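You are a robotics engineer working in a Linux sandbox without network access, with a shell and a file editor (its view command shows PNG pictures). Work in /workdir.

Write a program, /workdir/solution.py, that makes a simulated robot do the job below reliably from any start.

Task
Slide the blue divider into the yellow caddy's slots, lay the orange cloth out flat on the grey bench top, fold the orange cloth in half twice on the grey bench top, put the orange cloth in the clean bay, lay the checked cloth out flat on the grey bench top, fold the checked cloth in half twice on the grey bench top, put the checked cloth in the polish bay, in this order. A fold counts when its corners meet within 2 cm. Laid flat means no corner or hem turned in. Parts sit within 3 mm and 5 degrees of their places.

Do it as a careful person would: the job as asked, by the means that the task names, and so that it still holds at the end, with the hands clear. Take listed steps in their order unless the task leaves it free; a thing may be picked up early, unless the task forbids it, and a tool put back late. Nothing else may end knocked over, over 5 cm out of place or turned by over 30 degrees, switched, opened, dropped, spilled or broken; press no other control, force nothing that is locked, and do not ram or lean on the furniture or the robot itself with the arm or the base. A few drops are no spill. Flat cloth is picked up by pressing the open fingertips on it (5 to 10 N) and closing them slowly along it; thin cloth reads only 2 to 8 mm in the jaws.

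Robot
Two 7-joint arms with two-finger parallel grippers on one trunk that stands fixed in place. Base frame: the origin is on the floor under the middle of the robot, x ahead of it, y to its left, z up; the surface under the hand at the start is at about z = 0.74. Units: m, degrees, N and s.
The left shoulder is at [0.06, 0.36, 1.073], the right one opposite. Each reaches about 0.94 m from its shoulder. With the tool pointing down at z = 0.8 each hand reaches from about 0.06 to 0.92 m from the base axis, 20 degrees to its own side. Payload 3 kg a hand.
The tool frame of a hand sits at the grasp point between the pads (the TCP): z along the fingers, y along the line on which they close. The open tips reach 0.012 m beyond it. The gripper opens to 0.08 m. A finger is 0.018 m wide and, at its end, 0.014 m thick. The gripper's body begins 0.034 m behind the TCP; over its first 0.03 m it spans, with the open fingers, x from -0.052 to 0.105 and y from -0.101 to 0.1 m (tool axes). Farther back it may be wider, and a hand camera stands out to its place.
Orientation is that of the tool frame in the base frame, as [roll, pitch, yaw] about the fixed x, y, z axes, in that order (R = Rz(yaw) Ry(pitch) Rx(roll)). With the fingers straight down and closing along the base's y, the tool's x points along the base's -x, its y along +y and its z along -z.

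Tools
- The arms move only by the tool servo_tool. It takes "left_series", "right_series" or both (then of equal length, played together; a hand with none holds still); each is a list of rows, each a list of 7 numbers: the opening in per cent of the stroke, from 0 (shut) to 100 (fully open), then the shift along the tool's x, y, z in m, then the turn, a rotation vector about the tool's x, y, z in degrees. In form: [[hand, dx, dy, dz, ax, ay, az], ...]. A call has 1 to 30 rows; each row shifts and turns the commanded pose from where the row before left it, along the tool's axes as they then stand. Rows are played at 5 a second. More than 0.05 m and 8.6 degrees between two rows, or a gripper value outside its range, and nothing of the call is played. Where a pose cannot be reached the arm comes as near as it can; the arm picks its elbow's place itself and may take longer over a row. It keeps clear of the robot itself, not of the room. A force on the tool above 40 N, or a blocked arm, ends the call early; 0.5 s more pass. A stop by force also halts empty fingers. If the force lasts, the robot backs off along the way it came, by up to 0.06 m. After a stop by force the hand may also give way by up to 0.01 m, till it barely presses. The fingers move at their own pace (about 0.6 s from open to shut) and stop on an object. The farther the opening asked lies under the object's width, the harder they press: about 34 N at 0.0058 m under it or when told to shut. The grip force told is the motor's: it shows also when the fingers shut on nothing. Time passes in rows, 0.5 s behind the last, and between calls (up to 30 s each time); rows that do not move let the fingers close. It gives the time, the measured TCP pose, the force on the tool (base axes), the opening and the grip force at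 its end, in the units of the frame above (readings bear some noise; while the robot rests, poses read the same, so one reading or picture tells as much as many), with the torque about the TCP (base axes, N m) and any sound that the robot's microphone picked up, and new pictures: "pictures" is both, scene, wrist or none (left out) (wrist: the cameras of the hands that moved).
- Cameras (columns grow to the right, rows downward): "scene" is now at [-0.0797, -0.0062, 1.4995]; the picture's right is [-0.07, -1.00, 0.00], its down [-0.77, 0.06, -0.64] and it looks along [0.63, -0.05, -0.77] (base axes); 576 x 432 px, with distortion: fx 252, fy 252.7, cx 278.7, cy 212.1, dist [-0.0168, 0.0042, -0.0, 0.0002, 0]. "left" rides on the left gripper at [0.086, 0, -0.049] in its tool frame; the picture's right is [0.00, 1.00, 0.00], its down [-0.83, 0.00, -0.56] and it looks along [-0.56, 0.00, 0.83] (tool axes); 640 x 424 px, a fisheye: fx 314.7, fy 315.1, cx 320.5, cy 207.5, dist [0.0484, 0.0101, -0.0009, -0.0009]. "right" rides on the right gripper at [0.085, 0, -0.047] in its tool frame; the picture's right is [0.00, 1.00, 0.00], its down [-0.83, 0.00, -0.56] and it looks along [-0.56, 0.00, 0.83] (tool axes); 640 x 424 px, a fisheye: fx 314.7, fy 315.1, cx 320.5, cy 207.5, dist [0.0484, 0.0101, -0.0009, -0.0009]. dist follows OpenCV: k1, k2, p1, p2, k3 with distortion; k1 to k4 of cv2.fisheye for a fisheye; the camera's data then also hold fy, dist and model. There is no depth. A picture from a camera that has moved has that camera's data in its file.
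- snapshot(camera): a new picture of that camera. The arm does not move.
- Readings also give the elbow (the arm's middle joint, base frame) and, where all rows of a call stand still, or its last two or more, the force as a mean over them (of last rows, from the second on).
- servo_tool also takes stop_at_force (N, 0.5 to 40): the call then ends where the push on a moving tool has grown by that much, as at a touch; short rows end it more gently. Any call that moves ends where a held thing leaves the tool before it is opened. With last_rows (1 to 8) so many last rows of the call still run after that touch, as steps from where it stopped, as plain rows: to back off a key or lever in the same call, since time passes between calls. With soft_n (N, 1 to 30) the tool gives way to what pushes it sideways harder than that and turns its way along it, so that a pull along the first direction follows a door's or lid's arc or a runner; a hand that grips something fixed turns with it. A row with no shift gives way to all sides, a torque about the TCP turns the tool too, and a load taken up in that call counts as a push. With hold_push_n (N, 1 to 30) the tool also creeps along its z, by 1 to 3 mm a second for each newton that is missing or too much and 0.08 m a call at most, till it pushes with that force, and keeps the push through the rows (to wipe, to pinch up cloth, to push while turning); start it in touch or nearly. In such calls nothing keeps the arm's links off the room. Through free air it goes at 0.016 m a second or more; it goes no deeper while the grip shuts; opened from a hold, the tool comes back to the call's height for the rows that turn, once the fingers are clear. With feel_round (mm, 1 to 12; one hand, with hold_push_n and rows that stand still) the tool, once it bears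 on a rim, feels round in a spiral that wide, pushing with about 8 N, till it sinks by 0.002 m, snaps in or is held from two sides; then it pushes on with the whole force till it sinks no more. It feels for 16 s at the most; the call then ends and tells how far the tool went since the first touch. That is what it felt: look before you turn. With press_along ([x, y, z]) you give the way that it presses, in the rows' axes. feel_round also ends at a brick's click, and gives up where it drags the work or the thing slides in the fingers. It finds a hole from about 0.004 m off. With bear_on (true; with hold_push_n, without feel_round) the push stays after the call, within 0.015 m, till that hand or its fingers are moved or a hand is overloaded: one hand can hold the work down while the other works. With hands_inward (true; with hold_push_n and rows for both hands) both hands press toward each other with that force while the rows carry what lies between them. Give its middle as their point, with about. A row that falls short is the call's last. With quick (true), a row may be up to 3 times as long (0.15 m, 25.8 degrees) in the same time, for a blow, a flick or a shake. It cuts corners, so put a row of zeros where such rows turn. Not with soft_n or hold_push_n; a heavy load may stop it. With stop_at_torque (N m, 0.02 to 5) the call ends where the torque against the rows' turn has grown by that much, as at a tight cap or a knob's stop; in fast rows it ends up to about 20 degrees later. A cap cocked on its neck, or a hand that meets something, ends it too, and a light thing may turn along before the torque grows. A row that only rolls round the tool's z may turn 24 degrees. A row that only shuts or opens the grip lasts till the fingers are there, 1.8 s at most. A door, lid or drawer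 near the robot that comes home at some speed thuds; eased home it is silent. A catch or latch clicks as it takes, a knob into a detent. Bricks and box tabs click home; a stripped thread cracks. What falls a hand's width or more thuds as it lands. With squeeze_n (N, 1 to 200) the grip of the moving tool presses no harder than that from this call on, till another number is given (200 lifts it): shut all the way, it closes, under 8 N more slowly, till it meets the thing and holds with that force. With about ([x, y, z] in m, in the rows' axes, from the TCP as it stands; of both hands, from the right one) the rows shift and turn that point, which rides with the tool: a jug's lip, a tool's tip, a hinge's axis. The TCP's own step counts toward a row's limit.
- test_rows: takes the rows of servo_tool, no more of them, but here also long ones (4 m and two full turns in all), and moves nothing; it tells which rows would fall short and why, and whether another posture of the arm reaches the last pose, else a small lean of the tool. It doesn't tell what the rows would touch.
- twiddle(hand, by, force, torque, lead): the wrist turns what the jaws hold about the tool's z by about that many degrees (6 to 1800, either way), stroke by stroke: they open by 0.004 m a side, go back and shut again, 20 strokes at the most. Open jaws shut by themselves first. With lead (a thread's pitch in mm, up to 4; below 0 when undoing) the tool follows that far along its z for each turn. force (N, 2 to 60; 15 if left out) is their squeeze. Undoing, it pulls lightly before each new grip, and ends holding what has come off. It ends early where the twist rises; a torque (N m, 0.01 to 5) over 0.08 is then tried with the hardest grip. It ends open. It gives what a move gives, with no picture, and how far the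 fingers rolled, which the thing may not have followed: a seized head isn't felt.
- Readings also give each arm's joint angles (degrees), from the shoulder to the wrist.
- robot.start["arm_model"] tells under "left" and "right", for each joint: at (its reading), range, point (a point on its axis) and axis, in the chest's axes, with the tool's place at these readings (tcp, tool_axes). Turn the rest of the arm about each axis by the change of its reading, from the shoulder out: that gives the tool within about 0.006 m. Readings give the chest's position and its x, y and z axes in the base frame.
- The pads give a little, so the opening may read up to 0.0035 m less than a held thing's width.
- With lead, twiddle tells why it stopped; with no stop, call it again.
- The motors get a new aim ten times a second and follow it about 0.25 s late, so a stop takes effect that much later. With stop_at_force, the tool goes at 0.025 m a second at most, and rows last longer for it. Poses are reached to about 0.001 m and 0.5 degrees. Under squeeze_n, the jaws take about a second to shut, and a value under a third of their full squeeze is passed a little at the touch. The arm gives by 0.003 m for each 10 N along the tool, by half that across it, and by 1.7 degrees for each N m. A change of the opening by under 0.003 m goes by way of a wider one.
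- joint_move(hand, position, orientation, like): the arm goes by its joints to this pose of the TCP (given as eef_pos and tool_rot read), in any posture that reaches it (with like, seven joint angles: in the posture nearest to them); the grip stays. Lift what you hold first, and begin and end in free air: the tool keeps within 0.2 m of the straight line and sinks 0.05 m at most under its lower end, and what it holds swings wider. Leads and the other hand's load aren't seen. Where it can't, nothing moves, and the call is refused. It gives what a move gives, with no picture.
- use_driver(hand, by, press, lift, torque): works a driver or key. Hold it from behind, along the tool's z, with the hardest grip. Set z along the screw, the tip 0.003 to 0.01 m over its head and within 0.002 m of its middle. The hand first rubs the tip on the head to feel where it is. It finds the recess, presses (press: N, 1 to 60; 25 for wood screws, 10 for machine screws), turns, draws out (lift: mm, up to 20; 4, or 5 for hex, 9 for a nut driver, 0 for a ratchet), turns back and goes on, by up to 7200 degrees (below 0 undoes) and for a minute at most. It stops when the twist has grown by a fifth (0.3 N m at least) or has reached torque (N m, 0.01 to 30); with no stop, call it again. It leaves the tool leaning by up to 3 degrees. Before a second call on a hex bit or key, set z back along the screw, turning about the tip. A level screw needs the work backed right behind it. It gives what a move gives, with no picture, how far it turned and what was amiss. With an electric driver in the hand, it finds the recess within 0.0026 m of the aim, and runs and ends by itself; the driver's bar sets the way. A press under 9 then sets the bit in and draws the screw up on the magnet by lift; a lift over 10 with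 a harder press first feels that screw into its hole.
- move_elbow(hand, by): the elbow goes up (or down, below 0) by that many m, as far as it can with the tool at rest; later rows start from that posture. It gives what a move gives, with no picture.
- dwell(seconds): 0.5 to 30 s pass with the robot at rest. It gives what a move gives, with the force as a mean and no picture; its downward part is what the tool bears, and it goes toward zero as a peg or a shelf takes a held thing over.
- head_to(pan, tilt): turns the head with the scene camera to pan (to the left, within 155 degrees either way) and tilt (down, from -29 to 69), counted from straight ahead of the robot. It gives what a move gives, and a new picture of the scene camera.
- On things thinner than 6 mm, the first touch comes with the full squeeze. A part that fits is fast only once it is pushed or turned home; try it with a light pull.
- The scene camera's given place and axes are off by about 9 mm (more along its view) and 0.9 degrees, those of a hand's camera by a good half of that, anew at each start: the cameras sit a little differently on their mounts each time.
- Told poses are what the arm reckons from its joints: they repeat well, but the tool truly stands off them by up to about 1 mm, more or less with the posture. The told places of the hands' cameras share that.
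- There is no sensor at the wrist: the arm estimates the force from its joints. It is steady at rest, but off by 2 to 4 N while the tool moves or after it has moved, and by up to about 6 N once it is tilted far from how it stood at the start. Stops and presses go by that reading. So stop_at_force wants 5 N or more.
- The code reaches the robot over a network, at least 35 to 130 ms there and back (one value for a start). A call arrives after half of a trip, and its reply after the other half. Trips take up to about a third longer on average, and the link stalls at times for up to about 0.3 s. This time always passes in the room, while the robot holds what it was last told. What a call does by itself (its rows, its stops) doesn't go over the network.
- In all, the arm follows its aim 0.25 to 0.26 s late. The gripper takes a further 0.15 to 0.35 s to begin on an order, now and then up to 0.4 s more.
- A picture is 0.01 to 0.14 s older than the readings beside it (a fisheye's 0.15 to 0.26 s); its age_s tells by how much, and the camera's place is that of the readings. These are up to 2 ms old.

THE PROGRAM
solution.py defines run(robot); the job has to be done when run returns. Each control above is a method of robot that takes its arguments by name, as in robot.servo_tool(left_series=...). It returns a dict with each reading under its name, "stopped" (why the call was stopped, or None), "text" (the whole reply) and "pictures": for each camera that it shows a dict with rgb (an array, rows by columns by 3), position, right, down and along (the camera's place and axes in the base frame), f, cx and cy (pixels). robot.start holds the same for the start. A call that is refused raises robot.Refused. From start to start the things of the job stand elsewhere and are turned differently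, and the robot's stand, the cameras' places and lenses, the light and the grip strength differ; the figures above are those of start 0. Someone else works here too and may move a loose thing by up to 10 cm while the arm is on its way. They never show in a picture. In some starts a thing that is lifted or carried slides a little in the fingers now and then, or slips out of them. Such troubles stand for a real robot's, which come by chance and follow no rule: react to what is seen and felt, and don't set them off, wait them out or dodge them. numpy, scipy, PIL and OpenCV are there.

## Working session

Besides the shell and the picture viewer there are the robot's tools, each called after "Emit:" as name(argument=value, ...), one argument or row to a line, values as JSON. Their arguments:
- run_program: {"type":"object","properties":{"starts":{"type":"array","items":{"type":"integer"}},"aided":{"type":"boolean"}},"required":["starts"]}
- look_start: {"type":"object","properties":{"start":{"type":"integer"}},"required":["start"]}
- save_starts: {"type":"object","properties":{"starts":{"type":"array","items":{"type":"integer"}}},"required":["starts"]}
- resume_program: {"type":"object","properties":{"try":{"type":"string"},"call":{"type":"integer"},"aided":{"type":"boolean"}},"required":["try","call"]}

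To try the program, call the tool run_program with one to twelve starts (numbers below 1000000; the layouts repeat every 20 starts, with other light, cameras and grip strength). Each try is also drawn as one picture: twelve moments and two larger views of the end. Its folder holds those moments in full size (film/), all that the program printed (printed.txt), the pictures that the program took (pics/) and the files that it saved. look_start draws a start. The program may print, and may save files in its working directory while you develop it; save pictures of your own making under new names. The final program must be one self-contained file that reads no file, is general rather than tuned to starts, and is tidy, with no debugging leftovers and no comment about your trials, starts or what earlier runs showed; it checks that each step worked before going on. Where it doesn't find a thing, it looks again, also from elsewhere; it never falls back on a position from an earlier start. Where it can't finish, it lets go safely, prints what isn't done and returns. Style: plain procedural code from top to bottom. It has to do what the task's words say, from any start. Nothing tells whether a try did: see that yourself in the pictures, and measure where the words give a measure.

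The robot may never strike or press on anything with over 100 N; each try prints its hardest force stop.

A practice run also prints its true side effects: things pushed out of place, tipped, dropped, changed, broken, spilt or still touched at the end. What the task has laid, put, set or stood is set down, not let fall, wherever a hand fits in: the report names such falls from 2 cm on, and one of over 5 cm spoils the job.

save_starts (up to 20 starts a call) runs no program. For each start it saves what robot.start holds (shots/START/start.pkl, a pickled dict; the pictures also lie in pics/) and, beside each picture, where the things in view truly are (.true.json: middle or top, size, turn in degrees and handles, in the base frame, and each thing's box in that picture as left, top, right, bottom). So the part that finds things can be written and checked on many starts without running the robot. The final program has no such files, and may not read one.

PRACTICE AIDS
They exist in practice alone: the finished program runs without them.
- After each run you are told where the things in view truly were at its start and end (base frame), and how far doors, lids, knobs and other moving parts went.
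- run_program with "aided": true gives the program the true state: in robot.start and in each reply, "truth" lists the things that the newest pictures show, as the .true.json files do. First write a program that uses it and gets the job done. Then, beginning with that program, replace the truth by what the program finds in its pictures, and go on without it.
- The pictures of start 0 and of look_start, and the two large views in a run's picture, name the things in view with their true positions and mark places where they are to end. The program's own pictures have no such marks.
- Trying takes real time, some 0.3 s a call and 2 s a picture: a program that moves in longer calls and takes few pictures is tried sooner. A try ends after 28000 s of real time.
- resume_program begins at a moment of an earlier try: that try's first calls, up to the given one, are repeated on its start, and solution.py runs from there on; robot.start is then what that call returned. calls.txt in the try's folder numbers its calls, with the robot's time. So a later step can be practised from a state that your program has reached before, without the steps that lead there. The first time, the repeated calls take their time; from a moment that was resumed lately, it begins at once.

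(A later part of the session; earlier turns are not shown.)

```bash
cd /workdir && ls && ls runs | tail -20 && cat src/10_motion.py
```

```text
__pycache__
build.sh
dev
pics
runs
shots
solution.py
src
start0
view
006_start2
006_start3
006_start4
006_start5
006_start6
006_start7
006_start8
006_start9
007_start0
007_start1
007_start10
007_start11
007_start2
007_start3
007_start4
007_start5
007_start6
007_start7
007_start8
007_start9
import cv2
import numpy as np
from scipy.optimize import least_squares
from scipy.spatial.transform import Rotation

# Measures of the bench, the parts and the hands (m).
BENCH = 0.74
FLOOR = BENCH + 0.004
CADDY = np.array([0.3793, 0.1995, 0.054])
LABEL = np.array([0.0402, 0.12, 0.0])
BAY = 0.095
DIVIDER = np.array([0.189, 0.004, 0.067])
OFF_MIDDLE = 0.022
CLOTH = {"orange": 0.274, "checked": 0.274}
TIP = 0.012
STROKE = 0.08
LENS = np.array([0.086, 0.0, -0.049])
SHOULDER = {"left": np.array([0.06, 0.36]), "right": np.array([0.06, -0.36])}
MID_HEADING = {"left": -55.0, "right": 55.0}
HANDS = ("left", "right")

# What is known of the robot and the room during a run.
W = {}


# ---------------------------------------------------------------- moving
# A pose is [x, y, z, heading, lean, roll]. With no lean or roll the fingers point
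# down, close across the heading, and the hand's camera looks along the heading.

def unit(v):
    return v / np.linalg.norm(v)


def bearing(v):
    return np.degrees(np.arctan2(v[1], v[0]))


def toward(heading):
    return np.array([np.cos(np.radians(heading)), np.sin(np.radians(heading))])


def wrap(angle, middle, span=360.0):
    return (angle - middle + span / 2) % span - span / 2 + middle


def spin(heading):
    return Rotation.from_euler("z", heading, degrees=True).as_matrix()


def tool_axes(p):
    return Rotation.from_euler("ZYX", [p[3], -p[4], p[5]], degrees=True).as_matrix() * [-1, 1, -1]


def pose(hand):
    axes = Rotation.from_euler("xyz", W["now"][hand + "_tool_rot"], degrees=True).as_matrix()
    heading, pitch, roll = Rotation.from_matrix(axes * [-1, 1, -1]).as_euler("ZYX", degrees=True)
    return np.array([*W["now"][hand + "_eef_pos"], wrap(heading, MID_HEADING[hand]), -pitch, roll])


def above(xy, height, heading, lean=0.0, roll=0.0):
    """The pose with the fingertips this high over the bench."""
    return np.array([xy[0], xy[1], BENCH + TIP + height, heading, lean, roll])


def lens_at(x, y, z, heading, lean=-24.0):
    """The pose that brings the hand's camera to this place."""
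    p = np.array([x, y, z, heading, lean, 0.0])
    p[:3] -= tool_axes(p) @ LENS
    return p


def raised(p, by):
    return p + [0, 0, by, 0, 0, 0]


def play(paths, **options):
    """Plays up to 30 poses a hand, one to a row, with the openings in W["opening"]."""
    for hand, path in paths.items():
        last, rows = pose(hand), []
        for p in path:
            axes = tool_axes(last)
            turn = Rotation.from_matrix(axes.T @ tool_axes(p)).as_rotvec(degrees=True)
            rows.append([100 * W["opening"][hand] / STROKE, *(axes.T @ (p[:3] - last[:3])).tolist(), *turn.tolist()])
            last = p
        options[hand + "_series"] = rows
    W["now"] = W["robot"].servo_tool(**options)
    return W["now"]["stopped"]


def move(ways, step=0.045, rest=0, **options):
    """Takes each hand through its poses, the hands in step. True if all arrive."""
    ways = {hand: np.atleast_2d(way) for hand, way in ways.items()}
    paths = {hand: [pose(hand)] for hand in ways}
    for i in range(max(len(way) for way in ways.values())):
        legs = {hand: way[min(i, len(way) - 1)] - paths[hand][-1] for hand, way in ways.items()}
        count = max(max(np.linalg.norm(d[:3]) / step, np.abs(d[3:]).sum() / 8.4) for d in legs.values())
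        count = max(1, int(np.ceil(count)))
        for hand, d in legs.items():
            paths[hand] += [paths[hand][-1] + d * (k + 1) / count for k in range(count)]
    paths = {hand: path[1:] + path[-1:] * rest for hand, path in paths.items()}
    for first in range(0, len(paths[next(iter(paths))]), 30):
        part = {hand: path[first:first + 30] for hand, path in paths.items()}
        stopped = play(part, **options)
        off = [np.abs(pose(hand) - path[-1]) for hand, path in part.items()]
        if stopped or max(max(d[:3].max() / 0.008, d[3:].max() / 4) for d in off) > 1:
            if not (stopped and "as much as" in stopped): log("   SHORT", np.round(off, 3).tolist(), W["now"]["text"].split("\n")[-1][:250])  #DEV
            return False
    return True


def grip(hands, opening, rows=1, **options):
    """Sets the opening of these hands, which stand still."""
    for hand in hands:
        W["opening"][hand] = opening
    return play({hand: [pose(hand)] * rows for hand in hands}, **options)


def width(hand):
    return W["now"][hand + "_grip_width"]


def travel(goals, height=0.12, **options):
    """Brings free hands to their goals, the fingertips at least this high on the way."""
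    ways, level = {}, BENCH + TIP + height
    for hand, goal in goals.items():
        way = np.atleast_2d(goal)
        start = pose(hand)
        ways[hand] = [raised(start, max(0, level - start[2])), raised(way[0], max(0, level - way[0][2])), *way]
    return move(ways, **options)


def resting(hand):
    """Where a hand waits, out of the other's way."""
    x, y = W["caddy"][:2]
    return above([x - 0.02, y + 0.10], 0.25, -45) if hand == "left" else above([x - 0.02, y - 0.50], 0.30, 45)
```

```bash
cd /workdir && cat src/20_vision.py src/30_divider.py
```

```text
# ---------------------------------------------------------------- seeing

def photo(camera):
    return W["robot"].snapshot(camera=camera)["pictures"][camera] | {"name": camera}


def placed(picture, mount=None):
    """The camera's place and axes, corrected for how it sits on its mount (mm, degrees)."""
    mount = W["mount"][picture["name"]] if mount is None else mount
    axes = np.stack([picture["right"], picture["down"], picture["along"]], 1)
    return picture["position"] + axes @ mount[:3] / 1000, axes @ Rotation.from_rotvec(mount[3:], degrees=True).as_matrix()


def bend(picture, angle):
    """How far from the picture's middle, in focal lengths, a ray at this angle to the axis shows."""
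    k = picture["dist"]
    if picture["model"] == "fisheye":
        return angle * np.polyval([k[3], k[2], k[1], k[0], 1], angle ** 2)
    slope = np.tan(np.minimum(angle, 1.1))
    return slope * np.polyval([k[4], k[1], k[0], 1], slope ** 2)


def project(picture, points):
    eye, axes = placed(picture)
    d = (points - eye) @ axes
    across = np.linalg.norm(d[..., :2], axis=-1) + 1e-9
    flat = d[..., :2] * (bend(picture, np.arctan2(across, d[..., 2])) / across)[..., None]
    return flat * [picture["f"], picture["fy"]] + [picture["cx"], picture["cy"]]


def sights(picture, pixels):
    """Unit rays through these pixels, in the camera's axes."""
    flat = (pixels - [picture["cx"], picture["cy"]]) / [picture["f"], picture["fy"]]
    radius = np.linalg.norm(flat, axis=-1) + 1e-9
    angles = np.linspace(0, 1.5, 1500)
    angle = np.interp(radius, bend(picture, angles), angles)
    return np.column_stack([flat * (np.sin(angle) / radius)[:, None], np.cos(angle)])


def on_level(picture, rays, z):
    eye, axes = placed(picture)
    d = rays @ axes.T
    return eye[:2] + d[:, :2] * ((z - eye[2]) / np.minimum(d[:, 2], -1e-3))[:, None]


def balanced(rgb):
    """The colours as floats, scaled so that the prevailing grey is 1 in each of them."""
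    some = rgb[::4, ::4].reshape(-1, 3).astype(np.float32)
    total = some.sum(1, keepdims=True)
    grey = some[(np.abs(some / total.clip(1) - 1 / 3).max(1) < 0.12) & (total[:, 0] > 90)]
    return cv2.GaussianBlur(rgb / (np.median(grey, axis=0) if len(grey) else np.float32(100)), (0, 0), 0.7)


def blobs(mask, least):
    """The connected parts of a mask with at least so many pixels, the largest first."""
    count, labels, stats, _ = cv2.connectedComponentsWithStats(mask.astype(np.uint8))
    areas = stats[:, cv2.CC_STAT_AREA]
    return [labels == i for i in sorted(range(1, count), key=lambda i: -areas[i]) if areas[i] >= least]


def rim_of(mask):
    rims, _ = cv2.findContours(mask.astype(np.uint8), cv2.RETR_EXTERNAL, cv2.CHAIN_APPROX_NONE)
    return max(rims, key=len)[:, 0]


def filled(mask):
    return cv2.fillPoly(np.zeros(mask.shape, np.uint8), [rim_of(mask)], 1) > 0


def grown(mask, by):
    return cv2.dilate(mask.astype(np.uint8), cv2.getStructuringElement(cv2.MORPH_ELLIPSE, (2 * by + 1,) * 2)) > 0


def sample(image, pixels):
    pixels = pixels.astype(np.float32)
    return cv2.remap(np.ascontiguousarray(image, np.float32), pixels[..., 0], pixels[..., 1], cv2.INTER_LINEAR)


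def edge_sights(picture, mask, tone, count):
    """Rays along the mask's rim, through the places where the tone changes most steeply."""
    rim = rim_of(mask).astype(float)
    along = np.roll(rim, -3, 0) - np.roll(rim, 3, 0)
    out = along[:, ::-1] * [-1, 1] / np.linalg.norm(along, axis=1, keepdims=True).clip(1e-6)
    inside = np.flatnonzero(((rim > 4) & (rim < np.array(mask.shape[::-1]) - 5)).all(1))
    pick = inside[::max(1, len(inside) // count)]
    if len(pick) < 10:
        return np.zeros((0, 3))
    offsets = np.arange(-3, 3.01, 0.25)
    across = sample(tone, rim[pick, None] + offsets[:, None] * out[pick, None])
    fall = (np.diff(across, axis=1) * (across[:, -1:] - across[:, :1])).sum(2)
    fall = (fall - 0.4 * fall.max(1, keepdims=True)).clip(0) + 1e-9
    return sights(picture, rim[pick] + (fall @ (offsets[1:] - 0.125) / fall.sum(1))[:, None] * out[pick])


def middle_of(picture, mask, z):
    return on_level(picture, sights(picture, np.column_stack([columns, rows])[::5]), z).mean(0)


def top_view(picture, x_range, y_range, z, cell):
    """The picture laid on a level plane: rows run along x, columns along y. Also where it shows that plane."""
    x, y = np.meshgrid(np.arange(*x_range, cell), np.arange(*y_range, cell), indexing="ij")
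    pixels = project(picture, np.stack([x, y, np.full_like(x, z)], -1))
    clear = np.zeros(picture["rgb"].shape[:2], np.float32)
    clear[3:-3, 3:-3] = 1
    if picture["model"] == "fisheye":
        # The hand's own open fingers and palm.
        for side in (-1, 1):
            finger = np.array([[70, 70], [185, 70], [280, 160], [330, 160], [330, 260], [70, 260]]) * [side, 1]
            cv2.fillPoly(clear, [(finger + [picture["cx"], picture["cy"]]).astype(np.int32)], 0)
        clear[int(picture["cy"]) + 150:] = 0
    return sample(picture["rgb"], pixels), sample(clear, pixels) > 0.99


# ---------------------------------------------------------------- the caddy and the divider in pictures

def caddy_marks(picture):
    """The caddy's outline and its labels, as (picture, part, rays)."""
    tone = balanced(picture["rgb"])
    value = (tone[..., 0] + tone[..., 1]) / 2 - tone[..., 2]
    yellow = (value > 0.45 * (tone.mean(2) + 0.05)) & (tone[..., 1] > 0.6 * tone[..., 0])
    parts = blobs(yellow, 600)
    if not parts:
        return []
    marks = []
    for part in parts[:2]:
        if part.sum() > 0.3 * parts[0].sum():
            whole = filled(part)
            marks.append((picture, "caddy", edge_sights(picture, whole, tone - tone.mean(2, keepdims=True), 160)))
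            labels = blobs(whole & ~yellow & (tone[..., 2] > 0.8) & (tone[..., 0] > 0.8), 200)
            for label in labels[:2]:
                if label.sum() > 0.2 * labels[0].sum():
                    marks.append((picture, "label", edge_sights(picture, filled(label), tone, 80)))
    return [mark for mark in marks if len(mark[2])]


def divider_marks(picture, near, within):
    """The outline of the blue thing that shows within so many metres of a point."""
    tone = balanced(picture["rgb"])
    blueness = (tone[..., 2] - tone[..., :2].max(2)) / (tone.mean(2) + 0.1)
    for part in blobs(blueness > 0.17, 150):
        middle = middle_of(picture, part, near[2])
        placed_well = within == np.inf or (np.linalg.norm(middle - near[:2]) < within and middle[0] > W["front"])
        if placed_well and np.percentile(blueness[part], 90) > 0.35:
            rays = edge_sights(picture, filled(part), tone - tone.mean(2, keepdims=True), 400)
            return [(picture, "divider", rays)] if len(rays) else []
    return []


def box(middle, axes, size):
    signs = np.array([[a, b, c] for a in (-1, 1) for b in (-1, 1) for c in (-1, 1)])
    return middle + (signs * size / 2) @ axes.T


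def caddy_shell():
    """Points that span the caddy's outside, about the middle of its foot: its corners and its foot are rounded."""
    return np.array([[*((CADDY[:2] / 2 - 0.009 + (0.009 - inset) * toward(angle)) * [a, b]), z]
                     for z, inset in ((0, 0.004), (0.023, 0), (CADDY[2], 0)) for angle in (0, 45, 90) for a in (-1, 1) for b in (-1, 1)])


def misfit(eye, rays, corners):
    """The angle by which each ray passes outside the convex body with these corners."""
    d = corners - eye
    d /= np.linalg.norm(d, axis=1, keepdims=True)
    ahead = unit(d.mean(0))
    side = np.cross(ahead, [0.6, 0.8, 0.0])
    flat = np.column_stack([d @ side, d @ np.cross(ahead, side)]) / (d @ ahead).clip(0.02)[:, None]
    ring = d[cv2.convexHull(flat.astype(np.float32), returnPoints=False)[:, 0]]
    normals = np.cross(ring, np.roll(ring, -1, 0))
    normals /= (np.linalg.norm(normals, axis=1) + 1e-12)[:, None] * np.where(normals @ ahead > 0, -1, 1)[:, None]
    return (rays @ normals.T).max(1)


def fit(marks, mounts=(0,) * 12, caddy=(0,) * 3, divider=(0,) * 6):
    """Fits the hand cameras' mounts, the caddy and the divider to the marks and gives the median misfit in pixels.

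    The other arguments tell how far each number is likely to be off (mm, degrees); 0 holds it fixed.
    """
    slack = np.array([*mounts, *caddy, *divider], float)
    free, shell = slack > 0, caddy_shell()

    def state(values):
        x = np.zeros(len(slack))
        x[free] = values
        middle, axes = W["divider"]
        return {"mount": W["mount"] | {"left": W["mount"]["left"] + x[:6], "right": W["mount"]["right"] + x[6:12]},
                "caddy": W["caddy"] + x[12:15] / [1000, 1000, 1],
                "divider": (middle + axes @ x[15:18] / 1000, axes @ Rotation.from_rotvec(x[18:], degrees=True).as_matrix())}

    def errors(values):
        s = state(values)
        middle, axes = np.array([*s["caddy"][:2], FLOOR]), spin(s["caddy"][2])
        bodies = {"caddy": [middle + [0, 0, BENCH - FLOOR] + shell @ axes.T],
                  "label": [box(middle + end * BAY * axes[:, 0], axes, LABEL) for end in (-1, 1)],
                  "divider": [box(*s["divider"], DIVIDER)]}
        out = []
        for picture, part, rays in marks:
            eye, turn = placed(picture, s["mount"][picture["name"]])
            out.append(picture["f"] * np.min([misfit(eye, rays @ turn.T, body) for body in bodies[part]], axis=0))
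        return np.concatenate(out)

    def softened(values, scale):
        e = errors(values)
        return np.concatenate([np.sign(e) * scale * np.sqrt(np.log1p((e / scale) ** 2)), 2 * values / slack[free]])

    values = np.zeros(free.sum())
    for scale in (10.0, 2.5, 0.7):
        values = least_squares(softened, values, args=(scale,), max_nfev=15, xtol=1e-4, ftol=1e-4).x
    error = np.median(np.abs(errors(values)))
    W.update(state(values))
    return error


def guess_caddy(marks):
    """Takes the caddy's place roughly from its outline in one picture."""
    points = np.vstack([on_level(picture, rays, BENCH + 0.04) for picture, part, rays in marks if part == "caddy"])
    middle, (a, b), angle = cv2.minAreaRect(points.astype(np.float32))
    W["caddy"] = np.array([*middle, wrap(angle if a > b else angle + 90, 0, 180)])


def in_caddy(along, across=0.0):
    """A point given in the caddy's own axes."""
    return W["caddy"][:2] + spin(W["caddy"][2])[:2, :2] @ [along, across]


def word_shape(ink):
    """The inked part of an image at a standard size, fit for correlating."""
    x, y, w, h = cv2.boundingRect((ink > 0.5 * ink.max()).astype(np.uint8))
    shape = cv2.GaussianBlur(cv2.resize(ink[y:y + max(h, 1), x:x + max(w, 1)], (100, 20), interpolation=cv2.INTER_AREA), (0, 0), 1.5)
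    return unit(shape - shape.mean() + 1e-9)


def read_labels(pictures):
    """Which end of the caddy each bay is at, from the words on their labels."""
    words = {bay: word_shape(cv2.putText(np.zeros((100, 400), np.uint8), bay.upper(), (20, 75), cv2.FONT_HERSHEY_SIMPLEX, 2.5, 255, 8).astype(np.float32))
             for bay in ("clean", "polish")}
    vote = 0.0
    for picture in pictures:
        for end in (-1, 1):
            a, b = np.meshgrid(np.linspace(0.017, -0.017, 68), np.linspace(0.056, -0.056, 224), indexing="ij")
            spots = W["caddy"][:2] + np.stack([a + end * BAY, b], -1) @ spin(W["caddy"][2])[:2, :2].T
            grey = sample(picture["rgb"].mean(2), project(picture, np.dstack([spots, np.full_like(a, FLOOR)])))
            seen = word_shape((np.percentile(grey, 75) - grey).clip(0))
            like = {bay: max((word * seen).sum(), (word * seen[::-1, ::-1]).sum()) for bay, word in words.items()}
            vote += end * (like["clean"] - like["polish"])
    log("labels", round(vote, 2))  #DEV
    W["bay"] = {"clean": np.copysign(BAY, vote), "polish": -np.copysign(BAY, vote)}


def find_bench_edges(picture):
    """The bench's front edge and its right edge, behind which a wall stands."""
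    x, y = W["caddy"][:2]
    cell = 0.002
    view, clear = top_view(picture, (x - 0.36, x + 0.25), (y - 1.0, y - 0.13), BENCH, cell)
    shade = np.log(cv2.GaussianBlur(view, (0, 0), 1.0) + 5)
    step = np.where(clear[6:] & clear[:-6], (shade[6:] - shade[:-6]).mean(2), 0)
    front = np.argmax(np.percentile(step[:170, -200:], 30, axis=1)) + 3
    step = np.where(clear[:, 6:] & clear[:, :-6], np.linalg.norm(shade[:, 6:] - shade[:, :-6], axis=2), 0)
    side = np.argmax(np.percentile(step[front + 5:front + 200, :-130], 30, axis=0)) + 3
    W["front"], W["wall"] = x - 0.36 + front * cell, y - 1.0 + side * cell


def survey():
    """Finds the caddy and the bench's edges, and learns from them how the hand cameras sit."""
    marks = caddy_marks(W["robot"].start["pictures"]["scene"] | {"name": "scene"})
    for pan, tilt in ((15, 50), (45, 45), (-30, 45)):
        if not marks:
            W["now"] = W["robot"].head_to(pan=pan, tilt=tilt)
            marks = caddy_marks(photo("scene"))
    if not marks:
        return False
    guess_caddy(marks)
    fit(marks, caddy=(50, 50, 20))
    x, y = W["caddy"][:2]
    tour = [(lens_at(x, y + 0.08, 1.22, 0), lens_at(x - 0.05, y - 0.40, 1.27, 0)),
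            (lens_at(x - 0.13, y + 0.10, 1.08, -60, -10), lens_at(x - 0.05, y - 0.36, 1.12, 60, -5)),
            (lens_at(x + 0.08, y + 0.02, 1.03, -90), lens_at(x + 0.05, y - 0.42, 1.00, 100, 10)),
            (lens_at(x - 0.01, y + 0.01, 1.13, -170), None)]
    pictures = []
    for left, right in tour:
        travel({"left": left, "right": resting("right") if right is None else right}, rest=2)
        pictures += [photo(hand) for hand in (HANDS if right is not None else ["left"])]
    marks = [mark for picture in pictures for mark in caddy_marks(picture)]
    if not marks:
        return False
    error = fit(marks, mounts=(6, 6, 6, 0.6, 0.6, 0.6) * 2, caddy=(50, 50, 20))
    find_bench_edges(pictures[1])
    read_labels(pictures[::2])
    log("survey", round(error, 2), np.round(W["caddy"], 4), "true", truth("yellow wiper caddy")["centre"], "front %.3f wall %.3f" % (W["front"], W["wall"]), W["bay"], np.round(W["mount"]["left"], 1), np.round(W["mount"]["right"], 1))  #DEV
    return error < 1.5


# ---------------------------------------------------------------- the divider
# W["divider"] is its middle and its axes (along, across, up). It is held off its middle,
# so that the left camera sees its near end and the caddy's rim in one picture.

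def divider_heading():
    return bearing(W["divider"][1][:, 0])


def find_divider():
    """Looks for the divider from above with the left hand. True if it is found standing upright."""
    x, y = W["caddy"][:2]
    upright = BENCH + 0.006 + DIVIDER[2] / 2
    W["opening"]["left"] = STROKE
    for dx, dy in ((0, 0.06), (0, 0.30), (0.12, 0.15), (0, -0.15)):
        travel({"left": lens_at(x + dx, y + dy, 1.18, 0), "right": resting("right")}, rest=2)
        picture = photo("left")
        marks = divider_marks(picture, np.array([x + dx, y + dy, upright]), 0.45)
        if marks:
            middle, (a, b), angle = cv2.minAreaRect(on_level(picture, marks[0][2], upright).astype(np.float32))
            W["divider"] = (np.array([*middle, upright]), spin(wrap(angle if a > b else angle + 90, -20, 180)))
            error = fit(marks, divider=(30, 30, 1, 1, 1, 20))
            log("divider found", round(error, 2), np.round(W["divider"][0], 4), round(divider_heading(), 1), truth("blue divider"))  #DEV
            if error < 1.0:
                return True
    return False


def take_divider():
    """Grips the upright divider by its top edge and lifts it a little."""
    for _ in range(4):
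        middle, heading = W["divider"][0], divider_heading()
        travel({"left": np.array([*(middle[:2] - OFF_MIDDLE * toward(heading)), middle[2] + 0.07, heading, 0, 0])}, rest=2)
        marks = divider_marks(photo("left"), middle, 0.15)
        if not marks:
            return False
        error = fit(marks, divider=(30, 30, 1, 1, 1, 20))
        log("divider near", round(error, 2), np.round(W["divider"][0], 4), round(divider_heading(), 1), truth("blue divider"))  #DEV
        if error > 2:
            return False
        if np.linalg.norm(W["divider"][0] - middle) < 0.012:
            break
    middle, heading = W["divider"][0], divider_heading()
    hold = np.array([*(middle[:2] - OFF_MIDDLE * toward(heading)), middle[2] + 0.013, heading, 0, 0])
    W["opening"]["left"] = 0.04
    move({"left": raised(hold, 0.04)})
    if move({"left": hold}, step=0.005, stop_at_force=10):
        grip(["left"], 0.0, squeeze_n=200)
        W["held"] = in_hand()
        if 0.001 < width("left") < 0.008 and move({"left": raised(hold, 0.035)}, step=0.012, rest=1):
            return True
    grip(["left"], 0.04)
    return False


def in_hand():
    hand = pose("left")
    return tool_axes(hand).T @ (W["divider"][0] - hand[:3]), tool_axes(hand).T @ W["divider"][1]


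def measure_held(over_caddy):
    """Looks how the divider sits in the fingers, and where the caddy is under it. False if it is gone."""
    if width("left") < 0.001:
        return False
    hand, picture = pose("left"), photo("left")
    W["divider"] = (hand[:3] + tool_axes(hand) @ W["held"][0], tool_axes(hand) @ W["held"][1])
    marks = divider_marks(picture, W["divider"][0], np.inf)
    if not marks:
        return False
    error = fit(marks, mounts=(1, 0, 0, 0, 0.2, 0.2) + (0,) * 6, divider=(20, 0.2, 20, 0.2, 20, 0.2))
    around = caddy_marks(picture) if over_caddy else []
    if around:
        fit(around, caddy=(50, 50, 20))
        error = fit(marks + around, mounts=(1, 1, 1, 0.15, 0.15, 0.15) + (0,) * 6, caddy=(5, 5, 2), divider=(5, 0.2, 5, 0.2, 3, 0.2))
    W["held"] = in_hand()
    log("held", round(error, 2), "caddy", np.round(W["caddy"], 4), "div", np.round(W["divider"][0], 4), np.round(W["held"][0], 4), np.round(holding([0, 0], 0)[3:], 1), truth("blue divider"))  #DEV
    return True


def holding(xy, height, heading=None):
    """The hand's pose that has the divider level over this place, its lower edge this high over the caddy's rim."""
    axes = spin(W["caddy"][2] - 90 if heading is None else heading) @ W["held"][1].T
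    heading, pitch, roll = Rotation.from_matrix(axes * [-1, 1, -1]).as_euler("ZYX", degrees=True)
    middle = np.array([*xy, BENCH + CADDY[2] + height + DIVIDER[2] / 2])
    return np.array([*(middle - axes @ W["held"][0]), heading, -pitch, roll])


def insert_divider():
    """Carries the divider over the caddy and lowers it into the slots."""
    seat = FLOOR - BENCH - CADDY[2]
    if not measure_held(False):
        return False
    move({"left": holding(W["divider"][0][:2], 0.04, divider_heading())}, step=0.02, rest=1)
    if not measure_held(False):
        return False
    move({"left": holding(in_caddy(0), 0.04)}, step=0.03, rest=1)
    for nudge in ((0, 0), (0, 0), (1, 0), (-1, 0), (0, 1.5), (0, -1.5), (2, 0), (-2, 0)):
        for height in (0.015, 0.005, 0.005):
            if not measure_held(True):
                return False
            goal = in_caddy(nudge[0] / 1000, nudge[1] / 1000)
            move({"left": holding(goal, height)}, step=0.012, rest=1)
        say("aimed %s" % np.round(holding(goal, 0.005)[:4] - pose("left")[:4], 4), ["left"])  #DEV
        if move({"left": holding(goal, -0.012)}, step=0.002, stop_at_force=6) and measure_held(False):
            entered = W["divider"][0][2] < BENCH + CADDY[2] + DIVIDER[2] / 2 - 0.008 and W["divider"][1][2, 2] > np.cos(np.radians(2.5))
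            if entered:
                move({"left": holding(goal, seat - 0.004)}, step=0.004, stop_at_force=10)
                say("pushed", ["left"])  #DEV
                if pose("left")[2] < holding(goal, seat + 0.005)[2]:
                    grip(["left"], 0.04)
                    move({"left": raised(pose("left"), 0.06)})
                    return True
        say("blocked", ["left"])  #DEV
        move({"left": np.array([*pose("left")[:2], holding(goal, 0.025)[2], *pose("left")[3:]])}, step=0.015, rest=1)
    return False


def divider_seated():
    """Looks whether the divider stands in its slots, all the way down."""
    x, y = W["caddy"][:2]
    W["opening"]["left"] = STROKE
    travel({"left": lens_at(x - 0.13, y + 0.02, 1.05, 0, -12), "right": resting("right")}, rest=2)
    picture = photo("left")
    fit(caddy_marks(picture), caddy=(50, 50, 20))
    seat = np.array([*W["caddy"][:2], FLOOR + DIVIDER[2] / 2])
    marks = divider_marks(picture, seat, 0.06)
    if not marks:
        return False
    W["divider"] = (seat, spin(W["caddy"][2] - 90))
    error = fit(marks, divider=(2, 1, 10, 1, 10, 1))
    tilt = np.degrees(np.arccos(min(1.0, W["divider"][1][2, 2])))
    log("seated", round(error, 2), np.round(W["divider"][0] - seat, 4), round(tilt, 1), truth("blue divider"))  #DEV
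    return error < 1.5 and np.linalg.norm(W["divider"][0] - seat) < 0.004 and tilt < 3


def fit_divider():
    for _ in range(4):
        if find_divider() and take_divider() and insert_divider() and divider_seated():
            return True
        if W["opening"]["left"] == 0 and width("left") > 0.001:
            return False
    return False
```

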